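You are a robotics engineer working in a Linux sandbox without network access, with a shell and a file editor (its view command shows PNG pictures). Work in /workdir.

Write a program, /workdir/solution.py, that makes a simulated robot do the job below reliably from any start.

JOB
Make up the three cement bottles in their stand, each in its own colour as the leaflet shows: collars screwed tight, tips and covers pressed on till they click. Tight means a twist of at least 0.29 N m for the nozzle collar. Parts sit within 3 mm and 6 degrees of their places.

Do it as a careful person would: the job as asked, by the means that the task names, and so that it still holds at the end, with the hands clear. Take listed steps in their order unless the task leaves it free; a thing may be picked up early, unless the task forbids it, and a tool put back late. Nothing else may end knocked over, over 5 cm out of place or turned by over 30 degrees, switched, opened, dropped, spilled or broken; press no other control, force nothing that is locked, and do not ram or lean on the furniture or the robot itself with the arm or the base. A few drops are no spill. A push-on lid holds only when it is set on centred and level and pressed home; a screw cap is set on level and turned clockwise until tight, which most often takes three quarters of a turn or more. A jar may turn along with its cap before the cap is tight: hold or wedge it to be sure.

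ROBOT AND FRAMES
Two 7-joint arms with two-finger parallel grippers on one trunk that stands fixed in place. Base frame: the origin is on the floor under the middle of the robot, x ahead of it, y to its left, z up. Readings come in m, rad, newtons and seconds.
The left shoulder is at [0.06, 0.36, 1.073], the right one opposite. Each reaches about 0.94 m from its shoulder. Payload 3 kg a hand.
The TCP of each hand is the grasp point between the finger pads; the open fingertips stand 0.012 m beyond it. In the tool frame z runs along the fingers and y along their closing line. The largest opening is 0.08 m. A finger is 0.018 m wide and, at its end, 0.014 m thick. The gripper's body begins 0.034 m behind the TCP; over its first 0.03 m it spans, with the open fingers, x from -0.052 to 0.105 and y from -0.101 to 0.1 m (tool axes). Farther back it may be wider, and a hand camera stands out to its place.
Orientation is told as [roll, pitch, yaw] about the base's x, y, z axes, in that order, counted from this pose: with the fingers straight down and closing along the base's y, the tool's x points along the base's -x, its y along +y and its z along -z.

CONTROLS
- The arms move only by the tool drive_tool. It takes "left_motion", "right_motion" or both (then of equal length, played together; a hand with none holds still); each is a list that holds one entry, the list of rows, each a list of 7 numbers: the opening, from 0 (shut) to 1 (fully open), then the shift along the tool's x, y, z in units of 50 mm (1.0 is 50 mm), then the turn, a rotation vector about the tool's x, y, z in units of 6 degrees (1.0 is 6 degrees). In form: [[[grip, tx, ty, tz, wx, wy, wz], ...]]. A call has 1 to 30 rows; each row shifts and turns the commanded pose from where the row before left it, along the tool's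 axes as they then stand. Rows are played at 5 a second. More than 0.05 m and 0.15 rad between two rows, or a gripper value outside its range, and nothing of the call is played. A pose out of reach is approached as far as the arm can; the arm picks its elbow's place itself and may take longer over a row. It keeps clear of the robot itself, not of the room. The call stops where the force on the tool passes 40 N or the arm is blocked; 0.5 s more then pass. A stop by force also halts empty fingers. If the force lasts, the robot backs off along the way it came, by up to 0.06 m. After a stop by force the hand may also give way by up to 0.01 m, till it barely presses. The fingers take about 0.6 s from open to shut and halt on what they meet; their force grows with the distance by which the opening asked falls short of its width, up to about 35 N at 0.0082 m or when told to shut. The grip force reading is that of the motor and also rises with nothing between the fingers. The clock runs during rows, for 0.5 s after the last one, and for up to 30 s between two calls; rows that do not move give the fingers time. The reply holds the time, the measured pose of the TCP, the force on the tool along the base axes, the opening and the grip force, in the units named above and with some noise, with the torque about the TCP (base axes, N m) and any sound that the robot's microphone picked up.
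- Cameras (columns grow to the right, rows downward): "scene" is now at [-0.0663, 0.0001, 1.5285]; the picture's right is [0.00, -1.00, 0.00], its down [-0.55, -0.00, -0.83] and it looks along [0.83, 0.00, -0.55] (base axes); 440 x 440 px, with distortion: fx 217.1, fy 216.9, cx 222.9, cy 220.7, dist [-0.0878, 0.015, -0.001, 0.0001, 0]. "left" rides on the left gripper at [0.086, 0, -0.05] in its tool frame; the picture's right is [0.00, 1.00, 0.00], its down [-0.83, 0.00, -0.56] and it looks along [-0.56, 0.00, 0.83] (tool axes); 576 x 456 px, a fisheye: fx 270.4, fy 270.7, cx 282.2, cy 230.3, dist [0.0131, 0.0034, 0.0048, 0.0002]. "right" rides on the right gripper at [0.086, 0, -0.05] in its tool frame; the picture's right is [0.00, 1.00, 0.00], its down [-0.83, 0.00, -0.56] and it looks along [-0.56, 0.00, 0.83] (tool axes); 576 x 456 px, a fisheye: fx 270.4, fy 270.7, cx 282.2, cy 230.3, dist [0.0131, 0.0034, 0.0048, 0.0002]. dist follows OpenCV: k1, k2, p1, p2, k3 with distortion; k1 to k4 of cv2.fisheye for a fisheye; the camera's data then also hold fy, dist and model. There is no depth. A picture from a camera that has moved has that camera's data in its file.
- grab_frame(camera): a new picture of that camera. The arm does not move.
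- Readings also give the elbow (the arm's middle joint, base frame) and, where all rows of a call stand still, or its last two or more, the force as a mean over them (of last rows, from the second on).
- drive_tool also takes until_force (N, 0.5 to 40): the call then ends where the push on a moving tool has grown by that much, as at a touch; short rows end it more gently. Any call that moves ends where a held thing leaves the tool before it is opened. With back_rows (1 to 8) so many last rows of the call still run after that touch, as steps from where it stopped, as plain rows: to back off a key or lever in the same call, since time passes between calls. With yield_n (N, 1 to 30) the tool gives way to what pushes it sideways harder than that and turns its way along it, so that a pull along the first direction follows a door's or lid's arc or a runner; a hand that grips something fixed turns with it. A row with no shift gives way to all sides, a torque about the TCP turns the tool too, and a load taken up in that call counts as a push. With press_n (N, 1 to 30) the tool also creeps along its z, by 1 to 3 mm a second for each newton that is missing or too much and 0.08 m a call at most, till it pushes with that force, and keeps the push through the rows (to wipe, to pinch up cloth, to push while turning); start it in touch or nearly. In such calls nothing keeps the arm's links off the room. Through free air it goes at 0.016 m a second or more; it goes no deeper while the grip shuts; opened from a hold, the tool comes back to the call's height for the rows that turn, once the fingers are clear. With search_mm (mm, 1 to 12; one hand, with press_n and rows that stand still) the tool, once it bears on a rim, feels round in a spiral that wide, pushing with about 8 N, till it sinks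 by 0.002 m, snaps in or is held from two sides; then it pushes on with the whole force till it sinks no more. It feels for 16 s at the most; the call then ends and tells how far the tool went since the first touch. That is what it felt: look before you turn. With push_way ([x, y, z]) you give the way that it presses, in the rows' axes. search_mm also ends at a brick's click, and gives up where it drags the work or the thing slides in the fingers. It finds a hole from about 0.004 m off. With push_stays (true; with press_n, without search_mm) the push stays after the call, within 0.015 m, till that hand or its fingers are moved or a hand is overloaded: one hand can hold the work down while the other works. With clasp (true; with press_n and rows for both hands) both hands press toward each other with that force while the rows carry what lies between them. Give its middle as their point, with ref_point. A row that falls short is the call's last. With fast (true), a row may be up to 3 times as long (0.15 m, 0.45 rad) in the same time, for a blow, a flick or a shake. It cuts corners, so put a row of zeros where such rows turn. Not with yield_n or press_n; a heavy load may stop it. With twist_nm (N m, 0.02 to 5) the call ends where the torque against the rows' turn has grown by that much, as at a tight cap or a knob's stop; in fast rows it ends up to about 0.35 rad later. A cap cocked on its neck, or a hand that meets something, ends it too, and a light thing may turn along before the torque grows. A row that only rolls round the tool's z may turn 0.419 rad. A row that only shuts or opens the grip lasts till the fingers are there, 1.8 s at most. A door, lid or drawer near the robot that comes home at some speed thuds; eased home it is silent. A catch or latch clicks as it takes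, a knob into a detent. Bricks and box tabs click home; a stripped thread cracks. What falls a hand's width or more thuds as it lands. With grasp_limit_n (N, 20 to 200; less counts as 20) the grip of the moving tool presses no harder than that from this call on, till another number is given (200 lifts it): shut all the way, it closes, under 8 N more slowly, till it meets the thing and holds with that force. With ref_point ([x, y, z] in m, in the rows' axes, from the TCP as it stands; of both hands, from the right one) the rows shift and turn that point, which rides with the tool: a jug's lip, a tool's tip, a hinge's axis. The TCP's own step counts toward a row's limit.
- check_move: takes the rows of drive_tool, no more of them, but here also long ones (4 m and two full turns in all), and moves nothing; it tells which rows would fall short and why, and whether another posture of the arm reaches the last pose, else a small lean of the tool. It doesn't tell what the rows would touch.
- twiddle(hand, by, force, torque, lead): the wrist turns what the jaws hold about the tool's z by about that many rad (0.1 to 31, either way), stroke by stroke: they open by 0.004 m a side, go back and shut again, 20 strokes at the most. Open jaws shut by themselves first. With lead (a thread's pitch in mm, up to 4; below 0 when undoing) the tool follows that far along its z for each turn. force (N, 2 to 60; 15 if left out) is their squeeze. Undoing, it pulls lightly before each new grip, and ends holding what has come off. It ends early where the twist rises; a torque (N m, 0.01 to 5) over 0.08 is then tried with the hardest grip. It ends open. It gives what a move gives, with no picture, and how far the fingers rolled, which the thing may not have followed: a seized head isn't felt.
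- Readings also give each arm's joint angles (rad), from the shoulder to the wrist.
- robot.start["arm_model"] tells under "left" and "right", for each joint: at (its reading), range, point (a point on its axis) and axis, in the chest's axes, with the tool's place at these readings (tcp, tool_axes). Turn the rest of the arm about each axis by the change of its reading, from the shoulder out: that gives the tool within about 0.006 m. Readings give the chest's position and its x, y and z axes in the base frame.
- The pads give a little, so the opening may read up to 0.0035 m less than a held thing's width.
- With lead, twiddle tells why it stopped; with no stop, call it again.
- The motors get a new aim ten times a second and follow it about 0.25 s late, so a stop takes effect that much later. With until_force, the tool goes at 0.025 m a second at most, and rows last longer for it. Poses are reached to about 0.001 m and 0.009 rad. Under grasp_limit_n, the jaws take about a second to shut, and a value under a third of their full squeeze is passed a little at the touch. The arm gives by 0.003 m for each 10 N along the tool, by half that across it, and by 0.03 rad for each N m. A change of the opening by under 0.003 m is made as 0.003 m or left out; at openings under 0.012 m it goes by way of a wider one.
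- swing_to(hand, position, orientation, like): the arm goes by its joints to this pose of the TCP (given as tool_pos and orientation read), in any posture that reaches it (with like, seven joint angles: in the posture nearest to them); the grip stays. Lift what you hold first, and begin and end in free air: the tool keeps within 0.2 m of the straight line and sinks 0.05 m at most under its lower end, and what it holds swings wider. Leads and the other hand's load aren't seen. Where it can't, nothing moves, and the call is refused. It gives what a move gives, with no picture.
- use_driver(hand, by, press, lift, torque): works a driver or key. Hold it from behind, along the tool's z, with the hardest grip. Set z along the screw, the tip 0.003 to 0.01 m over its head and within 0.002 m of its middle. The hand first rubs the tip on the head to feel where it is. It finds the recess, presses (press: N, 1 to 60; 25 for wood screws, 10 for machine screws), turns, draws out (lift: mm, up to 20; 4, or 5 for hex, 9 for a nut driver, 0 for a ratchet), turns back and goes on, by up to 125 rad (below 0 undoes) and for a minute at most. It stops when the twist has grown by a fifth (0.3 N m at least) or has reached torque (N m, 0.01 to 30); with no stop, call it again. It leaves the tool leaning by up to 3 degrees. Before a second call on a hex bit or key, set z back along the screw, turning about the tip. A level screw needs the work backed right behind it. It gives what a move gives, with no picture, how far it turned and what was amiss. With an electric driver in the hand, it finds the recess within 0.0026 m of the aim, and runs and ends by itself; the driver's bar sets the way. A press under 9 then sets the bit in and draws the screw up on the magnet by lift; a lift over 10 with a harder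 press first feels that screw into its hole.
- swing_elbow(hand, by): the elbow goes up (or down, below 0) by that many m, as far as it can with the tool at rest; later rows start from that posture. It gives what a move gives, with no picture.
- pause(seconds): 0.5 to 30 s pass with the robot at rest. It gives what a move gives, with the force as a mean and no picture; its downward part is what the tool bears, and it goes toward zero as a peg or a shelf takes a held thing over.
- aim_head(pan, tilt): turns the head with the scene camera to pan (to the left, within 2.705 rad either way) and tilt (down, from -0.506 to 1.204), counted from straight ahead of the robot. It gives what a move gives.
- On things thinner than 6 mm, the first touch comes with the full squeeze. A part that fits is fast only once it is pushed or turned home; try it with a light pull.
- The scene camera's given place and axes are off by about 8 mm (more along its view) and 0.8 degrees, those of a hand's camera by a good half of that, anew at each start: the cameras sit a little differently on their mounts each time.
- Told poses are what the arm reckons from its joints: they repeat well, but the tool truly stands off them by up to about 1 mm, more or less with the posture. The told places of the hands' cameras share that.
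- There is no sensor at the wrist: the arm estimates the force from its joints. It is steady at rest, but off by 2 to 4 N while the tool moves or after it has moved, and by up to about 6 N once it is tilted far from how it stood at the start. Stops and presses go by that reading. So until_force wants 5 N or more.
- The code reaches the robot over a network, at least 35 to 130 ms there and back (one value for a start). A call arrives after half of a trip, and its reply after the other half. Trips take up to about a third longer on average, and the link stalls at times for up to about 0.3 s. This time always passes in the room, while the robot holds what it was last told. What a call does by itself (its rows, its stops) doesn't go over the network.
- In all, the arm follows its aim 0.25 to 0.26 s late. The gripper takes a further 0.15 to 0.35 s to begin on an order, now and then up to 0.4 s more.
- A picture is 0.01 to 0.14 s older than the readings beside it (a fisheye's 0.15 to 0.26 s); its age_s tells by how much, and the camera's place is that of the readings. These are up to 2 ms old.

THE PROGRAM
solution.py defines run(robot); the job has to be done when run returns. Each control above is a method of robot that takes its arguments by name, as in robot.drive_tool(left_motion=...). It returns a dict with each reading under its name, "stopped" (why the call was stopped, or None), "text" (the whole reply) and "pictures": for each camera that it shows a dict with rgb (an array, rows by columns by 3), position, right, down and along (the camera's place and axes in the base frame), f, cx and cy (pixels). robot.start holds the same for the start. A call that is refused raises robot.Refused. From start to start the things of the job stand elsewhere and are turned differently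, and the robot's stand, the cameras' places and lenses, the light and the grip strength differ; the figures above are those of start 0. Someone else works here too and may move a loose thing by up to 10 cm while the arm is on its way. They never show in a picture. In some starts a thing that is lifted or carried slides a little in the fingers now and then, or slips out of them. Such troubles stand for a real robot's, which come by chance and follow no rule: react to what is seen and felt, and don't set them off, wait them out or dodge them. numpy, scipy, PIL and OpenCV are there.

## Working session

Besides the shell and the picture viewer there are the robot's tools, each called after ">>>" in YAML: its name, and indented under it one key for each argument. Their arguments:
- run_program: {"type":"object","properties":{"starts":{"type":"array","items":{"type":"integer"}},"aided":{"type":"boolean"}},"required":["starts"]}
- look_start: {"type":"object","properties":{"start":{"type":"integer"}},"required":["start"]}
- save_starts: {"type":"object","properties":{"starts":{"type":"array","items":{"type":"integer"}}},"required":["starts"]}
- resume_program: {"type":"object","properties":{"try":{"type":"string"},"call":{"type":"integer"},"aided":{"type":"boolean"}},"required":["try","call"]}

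Start 0 reads:
time_s: 0.0
left_tool_pos: [0.5901, 0.2249, 1.056]
left_orientation: [0.0, 0.0, 0.0]
left_contact_force: [0.0, 0.0, 0.0]
left_wrist_torque: [0.0, 0.0, 0.0]
left_width: 0.08
left_gripper_force: 0.1
left_joint angles: [0.157, 0.014, 0.094, 2.093, -0.002, 1.037, 0.251]
left_elbow: [0.1441, 0.339, 1.3881]
right_tool_pos: [0.5137, -0.3292, 1.0493]
right_orientation: [0.0, 0.0, 0.0]
right_contact_force: [0.0, 0.0, 0.0]
right_wrist_torque: [0.0, 0.0, 0.0]
right_width: 0.08
right_gripper_force: 0.1
right_joint angles: [-0.003, -0.253, 0.068, 2.409, 0.021, 0.986, 0.051]
right_elbow: [0.0611, -0.3542, 1.4001]
chest position: [0.0, -0.0001, 1.0729]
chest axes: [[1.0, 0.0, 0.0], [0.0, 1.0, 0.0], [0.0, 0.0, 1.0]]
head pan, tilt: [0.0, 0.583]
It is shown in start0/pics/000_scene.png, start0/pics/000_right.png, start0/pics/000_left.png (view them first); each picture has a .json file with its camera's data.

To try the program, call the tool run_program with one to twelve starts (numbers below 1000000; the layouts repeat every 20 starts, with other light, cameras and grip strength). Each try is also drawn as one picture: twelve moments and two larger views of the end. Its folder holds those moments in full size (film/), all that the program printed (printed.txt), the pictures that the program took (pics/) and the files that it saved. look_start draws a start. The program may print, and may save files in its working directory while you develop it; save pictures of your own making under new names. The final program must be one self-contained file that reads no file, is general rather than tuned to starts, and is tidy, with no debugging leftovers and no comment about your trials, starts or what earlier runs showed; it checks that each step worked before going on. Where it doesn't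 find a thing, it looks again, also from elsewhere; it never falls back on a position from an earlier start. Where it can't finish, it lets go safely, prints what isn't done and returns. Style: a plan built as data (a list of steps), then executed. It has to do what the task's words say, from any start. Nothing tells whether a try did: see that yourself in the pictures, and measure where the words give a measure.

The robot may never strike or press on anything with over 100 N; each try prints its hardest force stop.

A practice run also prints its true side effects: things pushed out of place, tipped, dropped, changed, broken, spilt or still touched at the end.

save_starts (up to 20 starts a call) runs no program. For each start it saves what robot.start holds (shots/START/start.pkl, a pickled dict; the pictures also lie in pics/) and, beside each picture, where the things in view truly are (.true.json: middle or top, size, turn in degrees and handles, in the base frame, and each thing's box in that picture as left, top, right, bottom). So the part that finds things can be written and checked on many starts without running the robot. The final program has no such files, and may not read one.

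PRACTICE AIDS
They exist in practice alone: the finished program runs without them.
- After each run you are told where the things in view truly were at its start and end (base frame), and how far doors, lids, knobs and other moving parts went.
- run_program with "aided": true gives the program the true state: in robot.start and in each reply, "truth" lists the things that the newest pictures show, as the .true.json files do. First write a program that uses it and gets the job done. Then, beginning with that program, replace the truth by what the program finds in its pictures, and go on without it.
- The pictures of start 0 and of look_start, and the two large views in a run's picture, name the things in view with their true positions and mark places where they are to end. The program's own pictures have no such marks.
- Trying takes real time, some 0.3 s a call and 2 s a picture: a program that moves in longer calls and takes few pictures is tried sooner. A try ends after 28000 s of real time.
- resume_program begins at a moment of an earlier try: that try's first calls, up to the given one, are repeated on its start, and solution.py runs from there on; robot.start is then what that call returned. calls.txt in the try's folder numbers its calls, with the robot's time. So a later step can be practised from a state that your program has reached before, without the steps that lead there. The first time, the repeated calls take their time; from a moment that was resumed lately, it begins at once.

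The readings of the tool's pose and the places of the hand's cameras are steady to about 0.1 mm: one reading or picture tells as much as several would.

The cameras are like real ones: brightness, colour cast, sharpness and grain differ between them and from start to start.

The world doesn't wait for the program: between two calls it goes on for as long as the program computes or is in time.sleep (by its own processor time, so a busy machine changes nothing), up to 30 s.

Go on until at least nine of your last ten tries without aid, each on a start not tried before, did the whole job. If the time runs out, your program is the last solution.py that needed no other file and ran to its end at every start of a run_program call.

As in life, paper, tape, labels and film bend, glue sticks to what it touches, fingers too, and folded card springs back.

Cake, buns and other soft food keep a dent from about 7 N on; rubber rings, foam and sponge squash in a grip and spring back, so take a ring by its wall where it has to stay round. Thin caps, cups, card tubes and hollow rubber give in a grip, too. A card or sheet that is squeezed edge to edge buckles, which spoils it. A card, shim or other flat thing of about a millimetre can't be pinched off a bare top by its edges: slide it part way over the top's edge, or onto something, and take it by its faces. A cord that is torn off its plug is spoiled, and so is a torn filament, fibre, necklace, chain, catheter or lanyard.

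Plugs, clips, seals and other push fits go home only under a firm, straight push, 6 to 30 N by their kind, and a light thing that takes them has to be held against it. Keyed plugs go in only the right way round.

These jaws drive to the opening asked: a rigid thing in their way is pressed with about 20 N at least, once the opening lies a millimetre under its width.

```bash
cd /workdir; ls -laR . | head -50; cat start0/pics/*.json; nproc; free -g; python3 -V
```

```text
.:
total 16
drwxr-xr-x  4 agent agent 4096 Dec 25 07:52 .
drwxr-xr-x 22 root  root  4096 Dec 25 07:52 ..
drwxr-xr-x  2 agent agent 4096 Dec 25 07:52 pics
drwxr-xr-x  3 agent agent 4096 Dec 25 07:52 start0

./pics:
total 8
drwxr-xr-x 2 agent agent 4096 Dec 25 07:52 .
drwxr-xr-x 4 agent agent 4096 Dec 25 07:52 ..

./start0:
total 12
drwxr-xr-x 3 agent agent 4096 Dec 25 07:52 .
drwxr-xr-x 4 agent agent 4096 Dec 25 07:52 ..
drwxr-xr-x 2 agent agent 4096 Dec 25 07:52 pics

./start0/pics:
total 956
drwxr-xr-x 2 agent agent   4096 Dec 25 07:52 .
drwxr-xr-x 3 agent agent   4096 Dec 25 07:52 ..
-rw-r--r-- 1 agent agent    270 Jan  1  1970 000_left.json
-rw-r--r-- 1 agent agent 337548 Jan  1  1970 000_left.png
-rw-r--r-- 1 agent agent    271 Jan  1  1970 000_right.json
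-rw-r--r-- 1 agent agent 319506 Jan  1  1970 000_right.png
-rw-r--r-- 1 agent agent    273 Jan  1  1970 000_scene.json
-rw-r--r-- 1 agent agent 291710 Jan  1  1970 000_scene.png
{"position": [0.5049, 0.2253, 1.1065], "right": [0.0001, 1.0, 0.0004], "down": [0.8274, -0.0002, 0.5616], "along": [0.5616, 0.0004, -0.8274], "f": 270.4, "cx": 282.2, "cy": 230.3, "fy": 270.7, "dist": [0.0131, 0.0034, 0.0048, 0.0002], "model": "fisheye", "age_s": 0.185}{"position": [0.4269, -0.3296, 1.0999], "right": [-0.0001, 1.0, 0.0002], "down": [0.8276, -0.0001, 0.5613], "along": [0.5613, 0.0003, -0.8276], "f": 270.4, "cx": 282.2, "cy": 230.3, "fy": 270.7, "dist": [0.0131, 0.0034, 0.0048, 0.0002], "model": "fisheye", "age_s": 0.23}{"position": [-0.0663, 0.0001, 1.5285], "right": [0.0005, -1.0, 0.0], "down": [-0.5508, -0.0003, -0.8347], "along": [0.8347, 0.0004, -0.5508], "f": 217.1, "cx": 222.9, "cy": 220.7, "fy": 216.9, "dist": [-0.0878, 0.015, -0.001, 0.0001, 0], "model": "radial", "age_s": 0.046}2
               total        used        free      shared  buff/cache   available
Mem:               3           0           3           0           0           3
Swap:              0           0           0
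Python 3.13.15
```

View /workdir/start0/pics/000_scene.png

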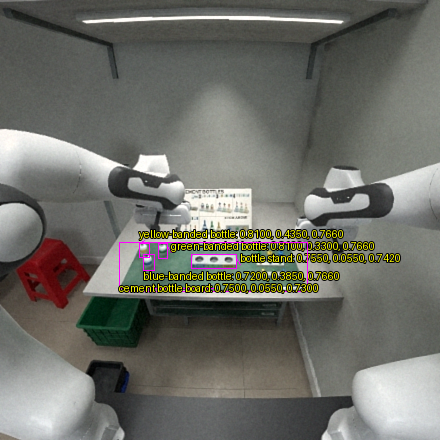

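View /workdir/start0/pics/000_right.png

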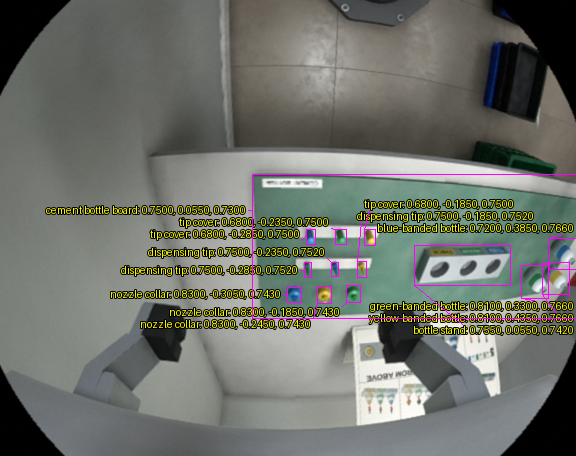

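View /workdir/start0/pics/000_left.png

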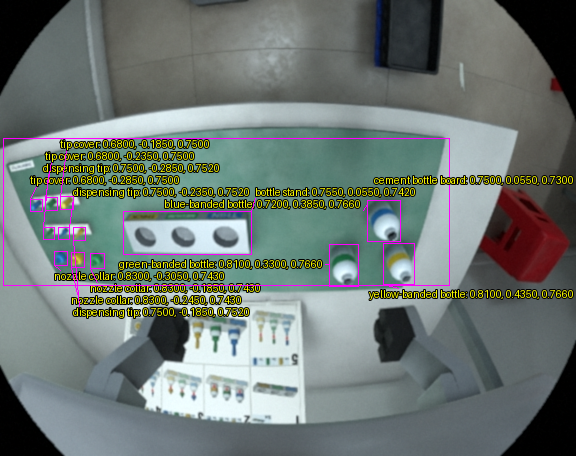

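>>> save_starts:
  starts: [0,1,2,3,4,5,6,7,8,9,10,11,12,13,14,15,16,17,18,19]

```text
shots/0: start.pkl, pics/000_scene.true.json, pics/000_right.true.json, pics/000_left.true.json
shots/1: start.pkl, pics/000_scene.true.json, pics/000_right.true.json, pics/000_left.true.json
shots/2: start.pkl, pics/000_scene.true.json, pics/000_right.true.json, pics/000_left.true.json
shots/3: start.pkl, pics/000_scene.true.json, pics/000_right.true.json, pics/000_left.true.json
shots/4: start.pkl, pics/000_scene.true.json, pics/000_right.true.json, pics/000_left.true.json
shots/5: start.pkl, pics/000_scene.true.json, pics/000_right.true.json, pics/000_left.true.json
shots/6: start.pkl, pics/000_scene.true.json, pics/000_right.true.json, pics/000_left.true.json
shots/7: start.pkl, pics/000_scene.true.json, pics/000_right.true.json, pics/000_left.true.json
shots/8: start.pkl, pics/000_scene.true.json, pics/000_right.true.json, pics/000_left.true.json
shots/9: start.pkl, pics/000_scene.true.json, pics/000_right.true.json, pics/000_left.true.json
shots/10: start.pkl, pics/000_scene.true.json, pics/000_right.true.json, pics/000_left.true.json
shots/11: start.pkl, pics/000_scene.true.json, pics/000_right.true.json, pics/000_left.true.json
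shots/12: start.pkl, pics/000_scene.true.json, pics/000_right.true.json, pics/000_left.true.json
shots/13: start.pkl, pics/000_scene.true.json, pics/000_right.true.json, pics/000_left.true.json
shots/14: start.pkl, pics/000_scene.true.json, pics/000_right.true.json, pics/000_left.true.json
shots/15: start.pkl, pics/000_scene.true.json, pics/000_right.true.json, pics/000_left.true.json
shots/16: start.pkl, pics/000_scene.true.json, pics/000_right.true.json, pics/000_left.true.json
shots/17: start.pkl, pics/000_scene.true.json, pics/000_right.true.json, pics/000_left.true.json
shots/18: start.pkl, pics/000_scene.true.json, pics/000_right.true.json, pics/000_left.true.json
shots/19: start.pkl, pics/000_scene.true.json, pics/000_right.true.json, pics/000_left.true.json
```

```bash
cd /workdir; ls shots/0 shots/0/pics; cat shots/0/pics/000_left.true.json; echo; python3 -c "
import pickle
d=pickle.load(open('shots/0/start.pkl','rb'))
for k,v in d.items():
    if k=='pictures':
        for c,p in v.items():
            print(c,{a:(b if a!='rgb' else b.shape) for a,b in p.items()})
    else: print(k,repr(v))
"
```

```text
shots/0:
pics
start.pkl

shots/0/pics:
000_left.json
000_left.png
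000_left.true.json
000_right.json
000_right.png
000_right.true.json
000_scene.json
000_scene.png
000_scene.true.json
{"time_s": 0.0, "things": [{"name": "blue-banded bottle", "centre": [0.72, 0.385, 0.766], "size": [0.042, 0.042, 0.076], "yaw": -90.0, "tilt": 0, "foot_top_z": [0.728, 0.804], "box": [367, 200, 400, 241]}, {"name": "green-banded bottle", "centre": [0.81, 0.33, 0.766], "size": [0.042, 0.042, 0.076], "yaw": -90.0, "tilt": 0, "foot_top_z": [0.728, 0.804], "box": [329, 244, 358, 286]}, {"name": "yellow-banded bottle", "centre": [0.81, 0.435, 0.766], "size": [0.042, 0.042, 0.076], "yaw": -90.0, "tilt": 0, "foot_top_z": [0.728, 0.804], "box": [383, 243, 414, 284]}, {"name": "nozzle collar", "centre": [0.83, -0.305, 0.743], "size": [0.026, 0.026, 0.03], "yaw": -90.0, "tilt": 0, "foot_top_z": [0.728, 0.758], "box": [54, 251, 67, 265]}, {"name": "dispensing tip", "centre": [0.75, -0.235, 0.752], "size": [0.012, 0.012, 0.033], "yaw": -90.0, "tilt": 0, "foot_top_z": [0.736, 0.769], "box": [58, 227, 69, 239]}, {"name": "tip cover", "centre": [0.68, -0.285, 0.75], "size": [0.013, 0.013, 0.028], "yaw": -90.0, "tilt": 0, "foot_top_z": [0.736, 0.764], "box": [30, 199, 42, 211]}, {"name": "nozzle collar", "centre": [0.83, -0.185, 0.743], "size": [0.026, 0.026, 0.03], "yaw": -90.0, "tilt": 0, "foot_top_z": [0.728, 0.758], "box": [90, 253, 104, 268]}, {"name": "dispensing tip", "centre": [0.75, -0.285, 0.752], "size": [0.012, 0.012, 0.033], "yaw": -90.0, "tilt": 0, "foot_top_z": [0.736, 0.769], "box": [43, 227, 54, 239]}, {"name": "tip cover", "centre": [0.68, -0.235, 0.75], "size": [0.013, 0.013, 0.028], "yaw": -90.0, "tilt": 0, "foot_top_z": [0.736, 0.764], "box": [45, 197, 57, 210]}, {"name": "nozzle collar", "centre": [0.83, -0.245, 0.743], "size": [0.026, 0.026, 0.03],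 "yaw": -90.0, "tilt": 0, "foot_top_z": [0.728, 0.758], "box": [71, 252, 84, 267]}, {"name": "dispensing tip", "centre": [0.75, -0.185, 0.752], "size": [0.012, 0.012, 0.033], "yaw": -90.0, "tilt": 0, "foot_top_z": [0.736, 0.769], "box": [73, 227, 85, 240]}, {"name": "tip cover", "centre": [0.68, -0.185, 0.75], "size": [0.013, 0.013, 0.028], "yaw": -90.0, "tilt": 0, "foot_top_z": [0.736, 0.764], "box": [60, 196, 73, 209]}, {"name": "bottle stand", "centre": [0.755, 0.055, 0.742], "size": [0.224, 0.068, 0.028], "yaw": -90.0, "tilt": 0, "foot_top_z": [0.728, 0.756], "box": [123, 211, 251, 254]}, {"name": "cement bottle board", "centre": [0.75, 0.055, 0.73], "size": [0.86, 0.33, 0.021], "yaw": -90.0, "tilt": 0, "foot_top_z": [0.72, 0.741], "box": [3, 138, 449, 285]}]}
stopped None
text 'time_s: 0.0\nleft_tool_pos: [0.5901, 0.2249, 1.056]\nleft_orientation: [0.0, 0.0, 0.0]\nleft_contact_force: [0.0, 0.0, 0.0]\nleft_wrist_torque: [0.0, 0.0, 0.0]\nleft_width: 0.08\nleft_gripper_force: 0.1\nleft_joint angles: [0.157, 0.014, 0.094, 2.093, -0.002, 1.037, 0.251]\nleft_elbow: [0.1441, 0.339, 1.3881]\nright_tool_pos: [0.5137, -0.3292, 1.0493]\nright_orientation: [0.0, 0.0, 0.0]\nright_contact_force: [0.0, 0.0, 0.0]\nright_wrist_torque: [0.0, 0.0, 0.0]\nright_width: 0.08\nright_gripper_force: 0.1\nright_joint angles: [-0.003, -0.253, 0.068, 2.409, 0.021, 0.986, 0.051]\nright_elbow: [0.0611, -0.3542, 1.4001]\nchest position: [0.0, -0.0001, 1.0729]\nchest axes: [[1.0, 0.0, 0.0], [0.0, 1.0, 0.0], [0.0, 0.0, 1.0]]\nhead pan, tilt: [0.0, 0.583]'
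time_s 0.0
left_tool_pos [0.5901, 0.2249, 1.056]
left_orientation [0.0, 0.0, 0.0]
left_contact_force [0.0, 0.0, 0.0]
left_wrist_torque [0.0, 0.0, 0.0]
left_width 0.08
left_gripper_force 0.1
left_joint angles [0.157, 0.014, 0.094, 2.093, -0.002, 1.037, 0.251]
left_elbow [0.1441, 0.339, 1.3881]
right_tool_pos [0.5137, -0.3292, 1.0493]
right_orientation [0.0, 0.0, 0.0]
right_contact_force [0.0, 0.0, 0.0]
right_wrist_torque [0.0, 0.0, 0.0]
right_width 0.08
right_gripper_force 0.1
right_joint angles [-0.003, -0.253, 0.068, 2.409, 0.021, 0.986, 0.051]
right_elbow [0.0611, -0.3542, 1.4001]
chest position [0.0, -0.0001, 1.0729]
chest axes [[1.0, 0.0, 0.0], [0.0, 1.0, 0.0], [0.0, 0.0, 1.0]]
head pan, tilt [0.0, 0.583]
scene {'position': array([-6.6300e-02,  1.0000e-04,  1.5285e+00]), 'right': array([ 5.e-04, -1.e+00,  0.e+00]), 'down': array([-5.508e-01, -3.000e-04, -8.347e-01]), 'along': array([ 8.347e-01,  4.000e-04, -5.508e-01]), 'f': 217.1, 'cx': 222.9, 'cy': 220.7, 'fy': 216.9, 'dist': array([-0.0878,  0.015 , -0.001 ,  0.0001,  0.    ]), 'model': 'radial', 'age_s': 0.046, 'rgb': (440, 440, 3)}
right {'position': array([ 0.4269, -0.3296,  1.0999]), 'right': array([-1.e-04,  1.e+00,  2.e-04]), 'down': array([ 8.276e-01, -1.000e-04,  5.613e-01]), 'along': array([ 5.613e-01,  3.000e-04, -8.276e-01]), 'f': 270.4, 'cx': 282.2, 'cy': 230.3, 'fy': 270.7, 'dist': array([0.0131, 0.0034, 0.0048, 0.0002]), 'model': 'fisheye', 'age_s': 0.23, 'rgb': (456, 576, 3)}
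left {'position': array([0.5049, 0.2253, 1.1065]), 'right': array([1.e-04, 1.e+00, 4.e-04]), 'down': array([ 8.274e-01, -2.000e-04,  5.616e-01]), 'along': array([ 5.616e-01,  4.000e-04, -8.274e-01]), 'f': 270.4, 'cx': 282.2, 'cy': 230.3, 'fy': 270.7, 'dist': array([0.0131, 0.0034, 0.0048, 0.0002]), 'model': 'fisheye', 'age_s': 0.185, 'rgb': (456, 576, 3)}
arm_model {'left': {'at': [0.15656, 0.01361, 0.09338, 2.0923, -0.00157, 1.03603, 0.25063], 'range': [[-2.86234, 2.86234], [-1.72788, 1.72788], [-2.86234, 2.86234], [0.10472, 3.03687], [-2.86234, 2.86234], [-0.57596, 3.12414], [-3.64774, 2.07694]], 'point': [[0.06, 0.36, 0.0], [0.06, 0.36, 0.0], [0.0642, 0.3593, 0.316], [0.1442, 0.3389, 0.3149], [0.505, 0.2466, 0.19], [0.505, 0.2466, 0.19], [0.5902, 0.2248, 0.083]], 'axis': [[0.0, 0.0, -1.0], [0.1559, 0.9878, 0.0], [-0.0134, 0.0021, -0.9999], [0.2474, 0.9689, -0.0013], [-0.8333, 0.2134, 0.5099], [0.2482, 0.9687, 0.0001], [0.0004, -0.0002, 1.0]], 'slides': [False, False, False, False, False, False, False], 'tcp': [0.5901, 0.2248, -0.017], 'tool_axes': [[-1.0, 0.0002, 0.0004], [0.0002, 1.0, 0.0002], [-0.0004, 0.0002, -1.0]]}, 'right': {'at': [-0.00332, -0.25237, 0.06859, 2.40786, 0.02094, 0.98629, 0.05131], 'range': [[-2.86234, 2.86234], [-1.72788, 1.72788], [-2.86234, 2.86234], [0.10472, 3.03687], [-2.86234, 2.86234], [-0.57596, 3.12414], [-3.64774, 2.07694]], 'point': [[0.06, -0.36, 0.0], [0.06, -0.36, 0.0], [-0.0189, -0.3597, 0.306], [0.0608, -0.3544, 0.3265], [0.4259, -0.3338, 0.1832], [0.4259, -0.3338, 0.1832], [0.5137, -0.3292, 0.0762]], 'axis': [[0.0, 0.0, 1.0], [0.0033, 1.0, 0.0], [-0.2496, 0.0008, 0.9683], [-0.063, 0.9979, -0.0171], [0.8325, 0.0431, -0.5523], [-0.0515, 0.9987, 0.0003], [-0.0006, 0.0003, -1.0]], 'slides': [False, False, False, False, False, False,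 False], 'tcp': [0.5137, -0.3292, -0.0238], 'tool_axes': [[-1.0, -0.0002, 0.0006], [-0.0002, 1.0, 0.0003], [-0.0006, 0.0003, -1.0]]}}
```

```bash
cd /workdir; python3 -c "
import json,pickle
for s in range(20):
    th={}
    for c in ['scene','left','right']:
        d=json.load(open(f'shots/{s}/pics/000_{c}.true.json'))
        for t in d['things']:
            th[(t['name'],tuple(t['centre']))]=t
    st=pickle.load(open(f'shots/{s}/start.pkl','rb'))
    print('---',s,st['left_tool_pos'],st['right_tool_pos'],st['left_orientation'],st['chest position'],st['head pan, tilt'])
    for k in sorted(th):
        t=th[k]
        print('  ',t['name'][:14],t['centre'],t['yaw'], t['size'] if 'stand' in t['name'] or 'board' in t['name'] else '')
" | head -150
```

```text
--- 0 [0.5901, 0.2249, 1.056] [0.5137, -0.3292, 1.0493] [0.0, 0.0, 0.0] [0.0, -0.0001, 1.0729] [0.0, 0.583]
   blue-banded bo [0.72, 0.385, 0.766] -90.0 
   bottle stand [0.755, 0.055, 0.742] -90.0 [0.224, 0.068, 0.028]
   cement bottle  [0.75, 0.055, 0.73] -90.0 [0.86, 0.33, 0.021]
   dispensing tip [0.75, -0.285, 0.752] -90.0 
   dispensing tip [0.75, -0.235, 0.752] -90.0 
   dispensing tip [0.75, -0.185, 0.752] -90.0 
   green-banded b [0.81, 0.33, 0.766] -90.0 
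   nozzle collar [0.83, -0.305, 0.743] -90.0 
   nozzle collar [0.83, -0.245, 0.743] -90.0 
   nozzle collar [0.83, -0.185, 0.743] -90.0 
   tip cover [0.68, -0.285, 0.75] -90.0 
   tip cover [0.68, -0.235, 0.75] -90.0 
   tip cover [0.68, -0.185, 0.75] -90.0 
   yellow-banded  [0.81, 0.435, 0.766] -90.0 
--- 1 [0.6544, 0.1579, 1.0045] [0.5342, -0.2921, 1.0717] [0.0, 0.0, 0.0] [0.0, -0.0, 1.073] [0.063, 0.761]
   blue-banded bo [0.72, 0.385, 0.766] -90.0 
   bottle stand [0.755, 0.055, 0.742] -90.0 [0.224, 0.068, 0.028]
   cement bottle  [0.75, 0.055, 0.73] -90.0 [0.86, 0.33, 0.021]
   dispensing tip [0.75, -0.285, 0.752] -90.0 
   dispensing tip [0.75, -0.235, 0.752] -90.0 
   dispensing tip [0.75, -0.185, 0.752] -90.0 
   green-banded b [0.81, 0.33, 0.766] -90.0 
   nozzle collar [0.83, -0.305, 0.743] -90.0 
   nozzle collar [0.83, -0.245, 0.743] -90.0 
   nozzle collar [0.83, -0.185, 0.743] -90.0 
   tip cover [0.68, -0.285, 0.75] -90.0 
   tip cover [0.68, -0.235, 0.75] -90.0 
   tip cover [0.68, -0.185, 0.75] -90.0 
   yellow-banded  [0.81, 0.435, 0.766] -90.0 
--- 2 [0.6338, 0.1986, 1.0383] [0.6229, -0.2598, 1.0264] [0.0, -0.002, -0.002] [0.0, -0.0002, 1.0731] [0.019, 0.942]
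   blue-banded bo [0.72, 0.385, 0.766] -90.0 
   bottle stand [0.755, 0.055, 0.742] -90.0 [0.224, 0.068, 0.028]
   cement bottle  [0.75, 0.055, 0.73] -90.0 [0.86, 0.33, 0.021]
   dispensing tip [0.75, -0.285, 0.752] -90.0 
   dispensing tip [0.75, -0.235, 0.752] -90.0 
   dispensing tip [0.75, -0.185, 0.752] -90.0 
   green-banded b [0.81, 0.33, 0.766] -90.0 
   nozzle collar [0.83, -0.305, 0.743] -90.0 
   nozzle collar [0.83, -0.245, 0.743] -90.0 
   nozzle collar [0.83, -0.185, 0.743] -90.0 
   tip cover [0.68, -0.285, 0.75] -90.0 
   tip cover [0.68, -0.235, 0.75] -90.0 
   tip cover [0.68, -0.185, 0.75] -90.0 
   yellow-banded  [0.81, 0.435, 0.766] -90.0 
--- 3 [0.5841, 0.1755, 1.055] [0.6144, -0.269, 1.0395] [0.0, 0.0, -0.002] [-0.0001, -0.0001, 1.0728] [0.141, 0.548]
   blue-banded bo [0.72, 0.385, 0.766] -90.0 
   bottle stand [0.755, 0.055, 0.742] -90.0 [0.224, 0.068, 0.028]
   cement bottle  [0.75, 0.055, 0.73] -90.0 [0.86, 0.33, 0.021]
   dispensing tip [0.75, -0.285, 0.752] -90.0 
   dispensing tip [0.75, -0.235, 0.752] -90.0 
   dispensing tip [0.75, -0.185, 0.752] -90.0 
   green-banded b [0.81, 0.33, 0.766] -90.0 
   nozzle collar [0.83, -0.305, 0.743] -90.0 
   nozzle collar [0.83, -0.245, 0.743] -90.0 
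   nozzle collar [0.83, -0.185, 0.743] -90.0 
   tip cover [0.68, -0.285, 0.75] -90.0 
   tip cover [0.68, -0.235, 0.75] -90.0 
   tip cover [0.68, -0.185, 0.75] -90.0 
   yellow-banded  [0.81, 0.435, 0.766] -90.0 
--- 4 [0.4883, 0.1766, 0.9749] [0.4763, -0.2389, 1.0386] [-0.002, -0.002, 0.0] [0.0, 0.0001, 1.073] [0.063, 0.771]
   blue-banded bo [0.72, 0.385, 0.766] -90.0 
   bottle stand [0.755, 0.055, 0.742] -90.0 [0.224, 0.068, 0.028]
   cement bottle  [0.75, 0.055, 0.73] -90.0 [0.86, 0.33, 0.021]
   dispensing tip [0.75, -0.285, 0.752] -90.0 
   dispensing tip [0.75, -0.235, 0.752] -90.0 
   dispensing tip [0.75, -0.185, 0.752] -90.0 
   green-banded b [0.81, 0.33, 0.766] -90.0 
   nozzle collar [0.83, -0.305, 0.743] -90.0 
   nozzle collar [0.83, -0.245, 0.743] -90.0 
   nozzle collar [0.83, -0.185, 0.743] -90.0 
   tip cover [0.68, -0.285, 0.75] -90.0 
   tip cover [0.68, -0.235, 0.75] -90.0 
   tip cover [0.68, -0.185, 0.75] -90.0 
   yellow-banded  [0.81, 0.435, 0.766] -90.0 
--- 5 [0.5294, 0.1572, 1.0781] [0.561, -0.2864, 1.0071] [0.0, 0.0, -0.002] [-0.0002, 0.0001, 1.0729] [-0.063, 0.623]
   blue-banded bo [0.72, 0.385, 0.766] -90.0 
   bottle stand [0.755, 0.055, 0.742] -90.0 [0.224, 0.068, 0.028]
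   cement bottle  [0.75, 0.055, 0.73] -90.0 [0.86, 0.33, 0.021]
   dispensing tip [0.75, -0.285, 0.752] -90.0 
   dispensing tip [0.75, -0.235, 0.752] -90.0 
   dispensing tip [0.75, -0.185, 0.752] -90.0 
   green-banded b [0.81, 0.33, 0.766] -90.0 
   nozzle collar [0.83, -0.305, 0.743] -90.0 
   nozzle collar [0.83, -0.245, 0.743] -90.0 
   nozzle collar [0.83, -0.185, 0.743] -90.0 
   tip cover [0.68, -0.285, 0.75] -90.0 
   tip cover [0.68, -0.235, 0.75] -90.0 
   tip cover [0.68, -0.185, 0.75] -90.0 
   yellow-banded  [0.81, 0.435, 0.766] -90.0 
--- 6 [0.489, 0.222, 1.0341] [0.5523, -0.2515, 1.0372] [-0.002, 0.002, 0.002] [0.0001, 0.0001, 1.0731] [0.113, 0.764]
   blue-banded bo [0.72, 0.385, 0.766] -90.0 
   bottle stand [0.755, 0.055, 0.742] -90.0 [0.224, 0.068, 0.028]
   cement bottle  [0.75, 0.055, 0.73] -90.0 [0.86, 0.33, 0.021]
   dispensing tip [0.75, -0.285, 0.752] -90.0 
   dispensing tip [0.75, -0.235, 0.752] -90.0 
   dispensing tip [0.75, -0.185, 0.752] -90.0 
   green-banded b [0.81, 0.33, 0.766] -90.0 
   nozzle collar [0.83, -0.305, 0.743] -90.0 
   nozzle collar [0.83, -0.245, 0.743] -90.0 
   nozzle collar [0.83, -0.185, 0.743] -90.0 
   tip cover [0.68, -0.285, 0.75] -90.0 
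   tip cover [0.68, -0.235, 0.75] -90.0 
   tip cover [0.68, -0.185, 0.75] -90.0 
   yellow-banded  [0.81, 0.435, 0.766] -90.0 
--- 7 [0.6731, 0.1851, 1.0206] [0.5936, -0.2768, 1.0475] [0.0, 0.002, 0.0] [0.0001, 0.0, 1.0731] [0.103, 0.764]
   blue-banded bo [0.72, 0.385, 0.766] -90.0 
   bottle stand [0.755, 0.055, 0.742] -90.0 [0.224, 0.068, 0.028]
   cement bottle  [0.75, 0.055, 0.73] -90.0 [0.86, 0.33, 0.021]
   dispensing tip [0.75, -0.285, 0.752] -90.0 
   dispensing tip [0.75, -0.235, 0.752] -90.0 
   dispensing tip [0.75, -0.185, 0.752] -90.0 
   green-banded b [0.81, 0.33, 0.766] -90.0 
   leaflet [1.041, 0.063, 0.853] -91.0 
   nozzle collar [0.83, -0.305, 0.743] -90.0 
   nozzle collar [0.83, -0.245, 0.743] -90.0 
   nozzle collar [0.83, -0.185, 0.743] -90.0 
   tip cover [0.68, -0.285, 0.75] -90.0 
   tip cover [0.68, -0.235, 0.75] -90.0 
   tip cover [0.68, -0.185, 0.75] -90.0 
   yellow-banded  [0.81, 0.435, 0.766] -90.0 
--- 8 [0.4935, 0.1803, 0.9917] [0.5941, -0.3033, 0.9905] [0.0, 0.0, 0.0] [-0.0001, -0.0, 1.0729] [-0.031, 0.759]
   blue-banded bo [0.72, 0.385, 0.766] -90.0 
   bottle stand [0.755, 0.055, 0.742] -90.0 [0.224, 0.068, 0.028]
   cement bottle  [0.75, 0.055, 0.73] -90.0 [0.86, 0.33, 0.021]
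   dispensing tip [0.75, -0.285, 0.752] -90.0 
   dispensing tip [0.75, -0.235, 0.752] -90.0 
   dispensing tip [0.75, -0.185, 0.752] -90.0 
   green-banded b [0.81, 0.33, 0.766] -90.0 
   nozzle collar [0.83, -0.305, 0.743] -90.0 
   nozzle collar [0.83, -0.245, 0.743] -90.0 
   nozzle collar [0.83, -0.185, 0.743] -90.0 
   tip cover [0.68, -0.285, 0.75] -90.0 
   tip cover [0.68, -0.235, 0.75] -90.0 
   tip cover [0.68, -0.185, 0.75] -90.0 
   yellow-banded  [0.81, 0.435, 0.766] -90.0 
--- 9 [0.4949, 0.1827, 1.0149] [0.5423, -0.3131, 0.9964] [0.0, 0.0, 0.0] [-0.0, -0.0002, 1.0731] [0.021, 0.852]
   blue-banded bo [0.72, 0.385, 0.766] -90.0 
   bottle stand [0.755, 0.055, 0.742] -90.0 [0.224, 0.068, 0.028]
   cement bottle  [0.75, 0.055, 0.73] -90.0 [0.86, 0.33, 0.021]
   dispensing tip [0.75, -0.285, 0.752] -90.0 
   dispensing tip [0.75, -0.235, 0.752] -90.0 
   dispensing tip [0.75, -0.185, 0.752] -90.0 
   green-banded b [0.81, 0.33, 0.766] -90.0 
   nozzle collar [0.83, -0.305, 0.743] -90.0 
   nozzle collar [0.83, -0.245, 0.743] -90.0 
   nozzle collar [0.83, -0.185, 0.743] -90.0 
   tip cover [0.68, -0.285, 0.75] -90.0 
   tip cover [0.68, -0.235, 0.75] -90.0 
   tip cover [0.68, -0.185, 0.75] -90.0 Exception ignored on flushing sys.stdout:
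BrokenPipeError: [Errno 32] Broken pipe
```

```bash
cd /workdir; python3 -c "
from PIL import Image
ims=[Image.open(f'shots/{s}/pics/000_scene.png').crop((80,140,360,340)).resize((420,300),Image.LANCZOS) for s in range(20)]
W=Image.new('RGB',(420*4,300*5))
for i,im in enumerate(ims): W.paste(im,((i%4)*420,(i//4)*300))
W.save('/tmp/a.png')
"
```

```text
(no output)
```

View /tmp/a.png

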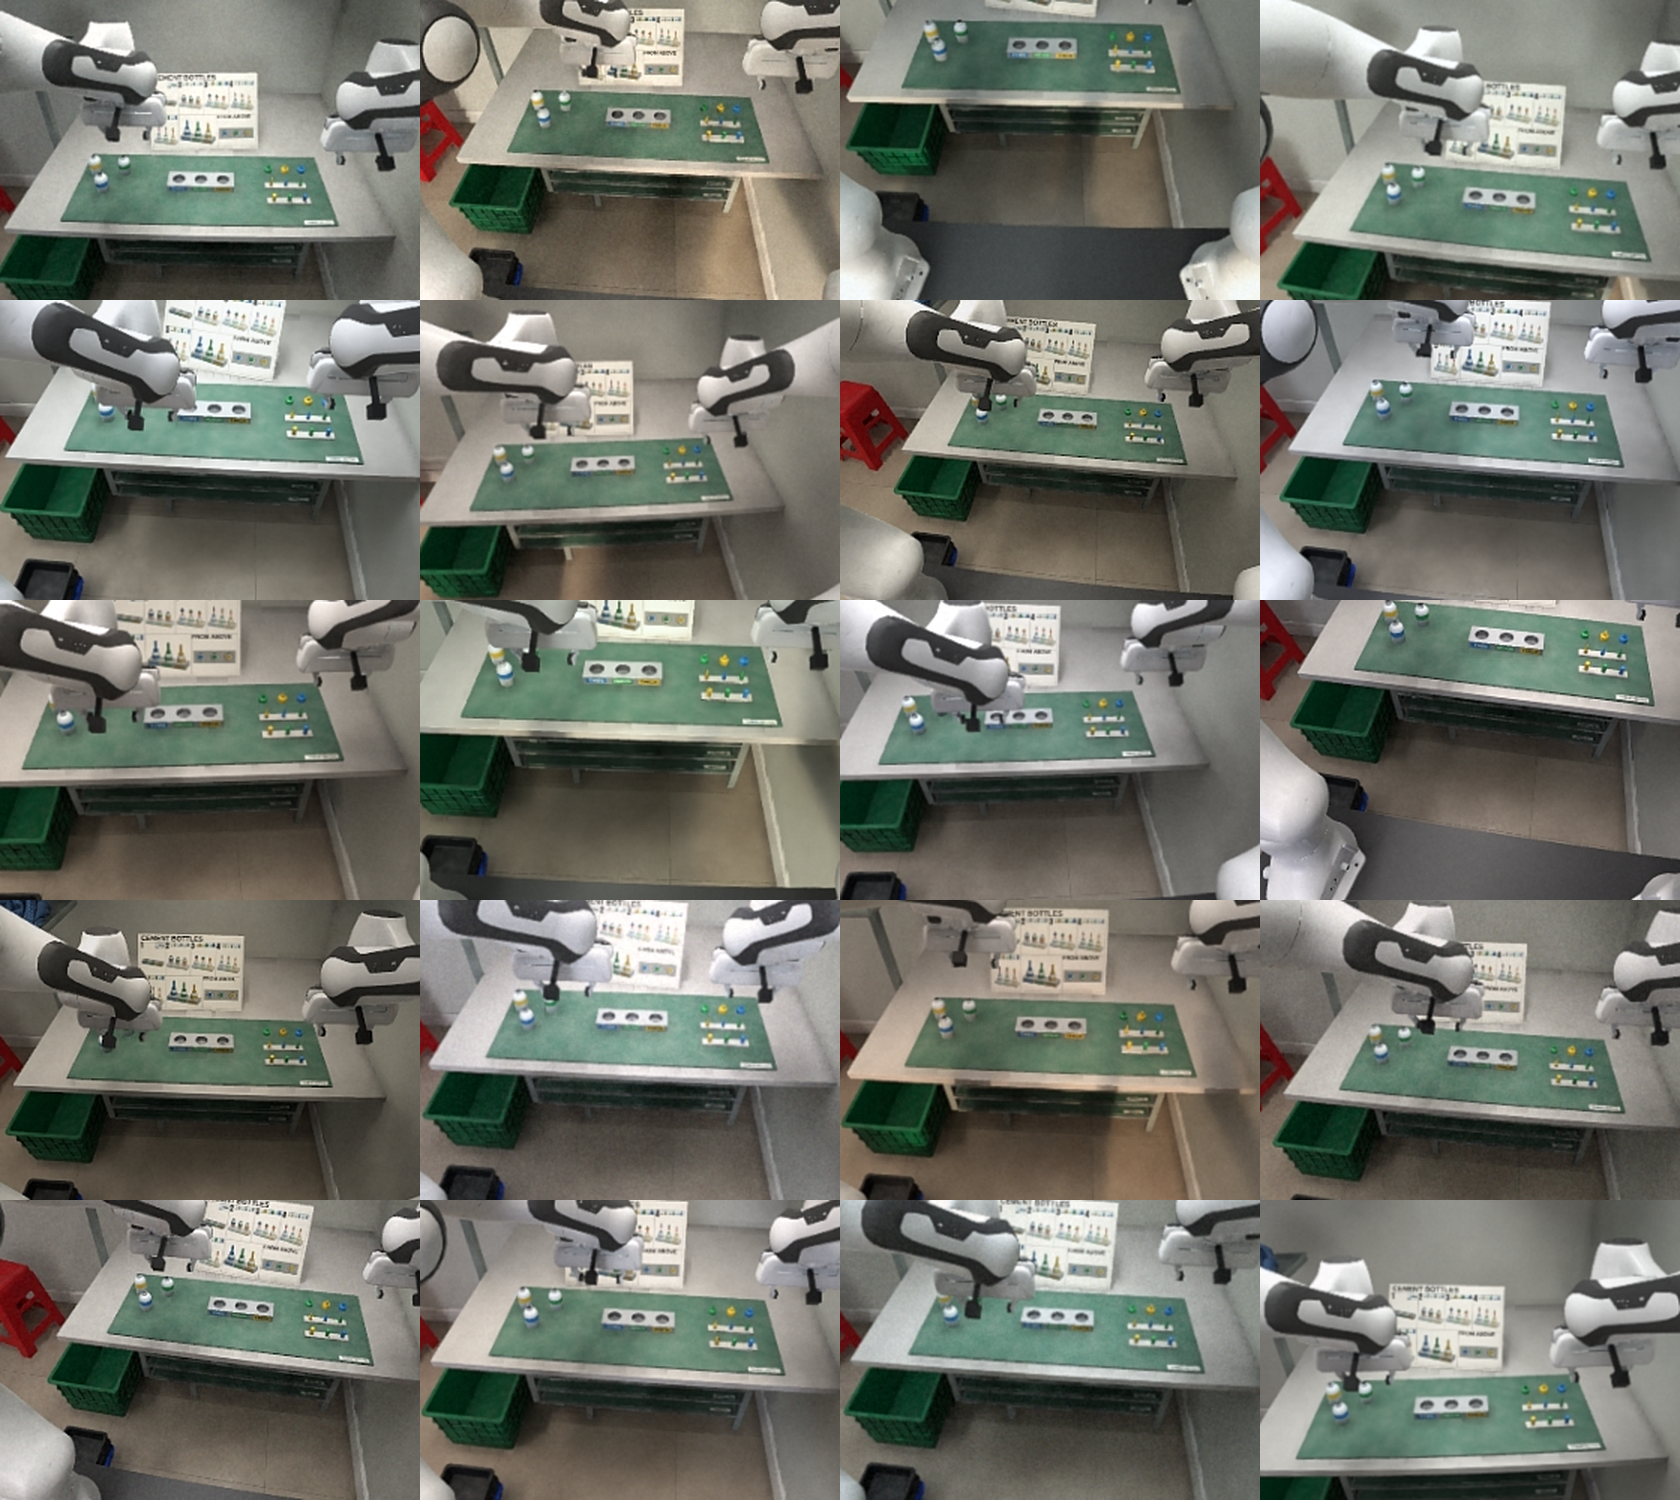

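```bash
cd /workdir; python3 -c "
import json,pickle,collections
C=collections.Counter()
for s in range(20):
    th={}
    for c in ['scene','left','right']:
        d=json.load(open(f'shots/{s}/pics/000_{c}.true.json'))
        for t in d['things']:
            th[(t['name'],tuple(t['centre']),t['yaw'],tuple(t['size']))]=t
    for k in th: C[k]+=1
    st=pickle.load(open(f'shots/{s}/start.pkl','rb'))
    p=st['pictures']
    print(s,st['left_tool_pos'],st['right_tool_pos'],[ (p[c]['f'],p[c]['cx'],p[c]['cy'],p[c]['rgb'].shape[:2]) for c in ('left','right','scene')])
for k in sorted(C): print(k,C[k])
"
```

```text
0 [0.5901, 0.2249, 1.056] [0.5137, -0.3292, 1.0493] [(270.4, 282.2, 230.3, (456, 576)), (270.4, 282.2, 230.3, (456, 576)), (217.1, 222.9, 220.7, (440, 440))]
1 [0.6544, 0.1579, 1.0045] [0.5342, -0.2921, 1.0717] [(270.4, 282.2, 230.3, (456, 576)), (270.4, 282.2, 230.3, (456, 576)), (213.7, 222.9, 220.7, (440, 440))]
2 [0.6338, 0.1986, 1.0383] [0.6229, -0.2598, 1.0264] [(270.4, 282.2, 230.3, (456, 576)), (270.4, 282.2, 230.3, (456, 576)), (224.5, 222.9, 220.7, (440, 440))]
3 [0.5841, 0.1755, 1.055] [0.6144, -0.269, 1.0395] [(270.4, 282.2, 230.3, (456, 576)), (270.4, 282.2, 230.3, (456, 576)), (235.9, 222.9, 220.7, (440, 440))]
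4 [0.4883, 0.1766, 0.9749] [0.4763, -0.2389, 1.0386] [(270.4, 282.2, 230.3, (456, 576)), (270.4, 282.2, 230.3, (456, 576)), (239.9, 222.9, 220.7, (440, 440))]
5 [0.5294, 0.1572, 1.0781] [0.561, -0.2864, 1.0071] [(270.4, 282.2, 230.3, (456, 576)), (270.4, 282.2, 230.3, (456, 576)), (211.3, 222.9, 220.7, (440, 440))]
6 [0.489, 0.222, 1.0341] [0.5523, -0.2515, 1.0372] [(270.4, 282.2, 230.3, (456, 576)), (270.4, 282.2, 230.3, (456, 576)), (195.8, 222.9, 220.7, (440, 440))]
7 [0.6731, 0.1851, 1.0206] [0.5936, -0.2768, 1.0475] [(270.4, 282.2, 230.3, (456, 576)), (270.4, 282.2, 230.3, (456, 576)), (229.2, 222.9, 220.7, (440, 440))]
8 [0.4935, 0.1803, 0.9917] [0.5941, -0.3033, 0.9905] [(270.4, 282.2, 230.3, (456, 576)), (270.4, 282.2, 230.3, (456, 576)), (262.8, 222.9, 220.7, (440, 440))]
9 [0.4949, 0.1827, 1.0149] [0.5423, -0.3131, 0.9964] [(270.4, 282.2, 230.3, (456, 576)), (270.4, 282.2, 230.3, (456, 576)), (262.6, 222.9, 220.7, (440, 440))]
10 [0.4985, 0.1215, 0.9853] [0.5955, -0.3138, 1.0156] [(270.4, 282.2, 230.3, (456, 576)), (270.4, 282.2, 230.3, (456, 576)), (220.7, 222.9, 220.7, (440, 440))]
11 [0.6384, 0.2141, 1.0522] [0.5753, -0.2801, 1.0229] [(270.4, 282.2, 230.3, (456, 576)), (270.4, 282.2, 230.3, (456, 576)), (246.2, 222.9, 220.7, (440, 440))]
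12 [0.5251, 0.2373, 0.9753] [0.4904, -0.2867, 1.0417] [(270.4, 282.2, 230.3, (456, 576)), (270.4, 282.2, 230.3, (456, 576)), (212.1, 222.9, 220.7, (440, 440))]
13 [0.511, 0.1764, 1.049] [0.5874, -0.2355, 0.9988] [(270.4, 282.2, 230.3, (456, 576)), (270.4, 282.2, 230.3, (456, 576)), (235.1, 222.9, 220.7, (440, 440))]
14 [0.6176, 0.2222, 1.0698] [0.5737, -0.3159, 1.0582] [(270.4, 282.2, 230.3, (456, 576)), (270.4, 282.2, 230.3, (456, 576)), (231.1, 222.9, 220.7, (440, 440))]
15 [0.5447, 0.1469, 1.0365] [0.5484, -0.3019, 1.0439] [(270.4, 282.2, 230.3, (456, 576)), (270.4, 282.2, 230.3, (456, 576)), (228.3, 222.9, 220.7, (440, 440))]
16 [0.5707, 0.227, 1.0353] [0.5838, -0.3399, 1.0027] [(270.4, 282.2, 230.3, (456, 576)), (270.4, 282.2, 230.3, (456, 576)), (214.6, 222.9, 220.7, (440, 440))]
17 [0.6173, 0.1427, 1.0054] [0.6197, -0.3247, 0.9855] [(270.4, 282.2, 230.3, (456, 576)), (270.4, 282.2, 230.3, (456, 576)), (242.5, 222.9, 220.7, (440, 440))]
18 [0.4905, 0.1829, 1.0132] [0.5776, -0.2692, 1.0555] [(270.4, 282.2, 230.3, (456, 576)), (270.4, 282.2, 230.3, (456, 576)), (238.0, 222.9, 220.7, (440, 440))]
19 [0.559, 0.2205, 1.0226] [0.5009, -0.2658, 1.0622] [(270.4, 282.2, 230.3, (456, 576)), (270.4, 282.2, 230.3, (456, 576)), (240.0, 222.9, 220.7, (440, 440))]
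('blue-banded bottle', (0.72, 0.385, 0.766), -90.0, (0.042, 0.042, 0.076)) 20
('bottle stand', (0.755, 0.055, 0.742), -90.0, (0.224, 0.068, 0.028)) 20
('cement bottle board', (0.75, 0.055, 0.73), -90.0, (0.86, 0.33, 0.021)) 20
('dispensing tip', (0.75, -0.285, 0.752), -90.0, (0.012, 0.012, 0.033)) 20
('dispensing tip', (0.75, -0.235, 0.752), -90.0, (0.012, 0.012, 0.033)) 20
('dispensing tip', (0.75, -0.185, 0.752), -90.0, (0.012, 0.012, 0.033)) 20
('green-banded bottle', (0.81, 0.33, 0.766), -90.0, (0.042, 0.042, 0.076)) 20
('leaflet', (1.041, 0.063, 0.853), -91.0, (0.42, 0.193, 0.265)) 1
('nozzle collar', (0.83, -0.305, 0.743), -90.0, (0.026, 0.026, 0.03)) 20
('nozzle collar', (0.83, -0.245, 0.743), -90.0, (0.026, 0.026, 0.03)) 20
('nozzle collar', (0.83, -0.185, 0.743), -90.0, (0.026, 0.026, 0.03)) 20
('tip cover', (0.68, -0.285, 0.75), -90.0, (0.013, 0.013, 0.028)) 20
('tip cover', (0.68, -0.235, 0.75), -90.0, (0.013, 0.013, 0.028)) 20
('tip cover', (0.68, -0.185, 0.75), -90.0, (0.013, 0.013, 0.028)) 20
('yellow-banded bottle', (0.81, 0.435, 0.766), -90.0, (0.042, 0.042, 0.076)) 20
```

```bash
mkdir -p /workdir/dev; cd /workdir; cat > dev/lib0.py <<'EOF'
import numpy as np, pickle
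from scipy.spatial.transform import Rotation as Rot
R0 = np.diag([-1.0, 1.0, -1.0])
def rpy(r, p, y):
    return Rot.from_euler('xyz', [r, p, y]).as_matrix() @ R0
class Rig:
    def __init__(s, robot):
        s.r = robot; s.last = robot.start; s.n = 0
        s.grip = {h: min(1.0, robot.start[h + '_width'] / 0.08) for h in ('left', 'right')}
    def pose(s, h):
        return np.array(s.last[h + '_tool_pos']), rpy(*s.last[h + '_orientation'])
    def note(s, rep):
        if 'left_tool_pos' in rep: s.last = rep
        return rep
    def rows(s, h, p, R, step=0.04, turn=0.12, n=None):
        p0, Ra = s.pose(h)
        rv = Rot.from_matrix(Ra.T @ R).as_rotvec()
        n = n or max(1, int(np.ceil(max(np.linalg.norm(p - p0) / step, np.linalg.norm(rv) / turn))))
        out = []
        for i in range(n):
            Ri = Ra @ Rot.from_rotvec(rv * i / n).as_matrix()
            out.append([s.grip[h], *(Ri.T @ (p - p0) / n / 0.05), *(np.degrees(rv) / n / 6)])
        return [[float(v) for v in r] for r in out]
    def go(s, h, p, R=None, step=0.04, turn=0.12, **kw):
        p = np.array(p, float)
        R = s.pose(h)[1] if R is None else R
        rows = s.rows(h, p, R, step, turn)
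        for i in range(0, len(rows), 30):
            rep = s.note(s.r.drive_tool(**{h + '_motion': [rows[i:i + 30]]}, **kw))
        q, Q = s.pose(h)
        print('go', h, p.round(4), 'err', ((q - p) * 1000).round(1), np.degrees(Rot.from_matrix(Q @ R.T).as_rotvec()).round(2), 'stop', rep['stopped'], 'F', rep[h + '_contact_force'], 'T', rep[h+'_wrist_torque'], 'w', rep[h+'_width'], 't', rep['time_s'])
        return rep
    def hold(s, h, g, n=1, **kw):
        s.grip[h] = g
        rep = s.note(s.r.drive_tool(**{h + '_motion': [[[g, 0, 0, 0, 0, 0, 0]] * n]}, **kw))
        print('grip', h, g, 'w', rep[h + '_width'], 'gf', rep[h + '_gripper_force'], 'F', rep[h + '_contact_force'], 'pos', rep[h+'_tool_pos'])
        return rep
    def pic(s, cam, name):
        rep = s.r.grab_frame(camera=cam)
        pickle.dump(rep, open(f'{name}.pkl', 'wb'))
        return rep
EOF
cat dev/lib0.py > solution.py; cat >> solution.py <<'EOF'
def run(robot):
    g = Rig(robot)
    rep = g.go('left', [0.80, 0.06, 1.03], rpy(0, -0.55, 0))
    print(rep['text']); print(rep.keys(), rep['pictures'].keys())
    rep = g.pic('left', 'leaf0'); print(rep['text']); print(rep.keys())
    g.go('left', [0.88, 0.16, 1.03], rpy(0, -0.55, 0)); g.pic('left', 'leaf1')
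    g.go('left', [0.88, -0.03, 1.03], rpy(0, -0.55, 0)); g.pic('left', 'leaf2')
    g.go('left', [0.755, 0.055, 0.82], rpy(0, 0, 0)); g.pic('left', 'stand0')
    g.go('left', [0.755, 0.125, 0.78], rpy(0, 0, 0)); g.pic('left', 'stand1')
    g.go('left', [0.72, 0.125, 0.88], rpy(0, 0, 0))
    g.go('left', [0.72, 0.385, 0.88], rpy(0, 0, 0)); g.pic('left', 'bot0')
    g.go('left', [0.68, 0.385, 0.83], rpy(0, 0, 0)); g.pic('left', 'bot1')
    g.go('left', [0.66, 0.385, 0.83], rpy(0, -0.6, 0)); g.pic('left', 'bot2')
    g.go('right', [0.73, -0.235, 0.88], rpy(0, 0, 0)); g.pic('right', 'par0')
    g.go('right', [0.68, -0.235, 0.79], rpy(0, 0, 0)); g.pic('right', 'par1')
    g.go('right', [0.75, -0.235, 0.79], rpy(0, 0, 0)); g.pic('right', 'par2')
    g.go('right', [0.83, -0.245, 0.79], rpy(0, 0, 0)); g.pic('right', 'par3')
    g.hold('right', 0.0); g.pic('right', 'shut')
EOF
```

```text
(no output)
```

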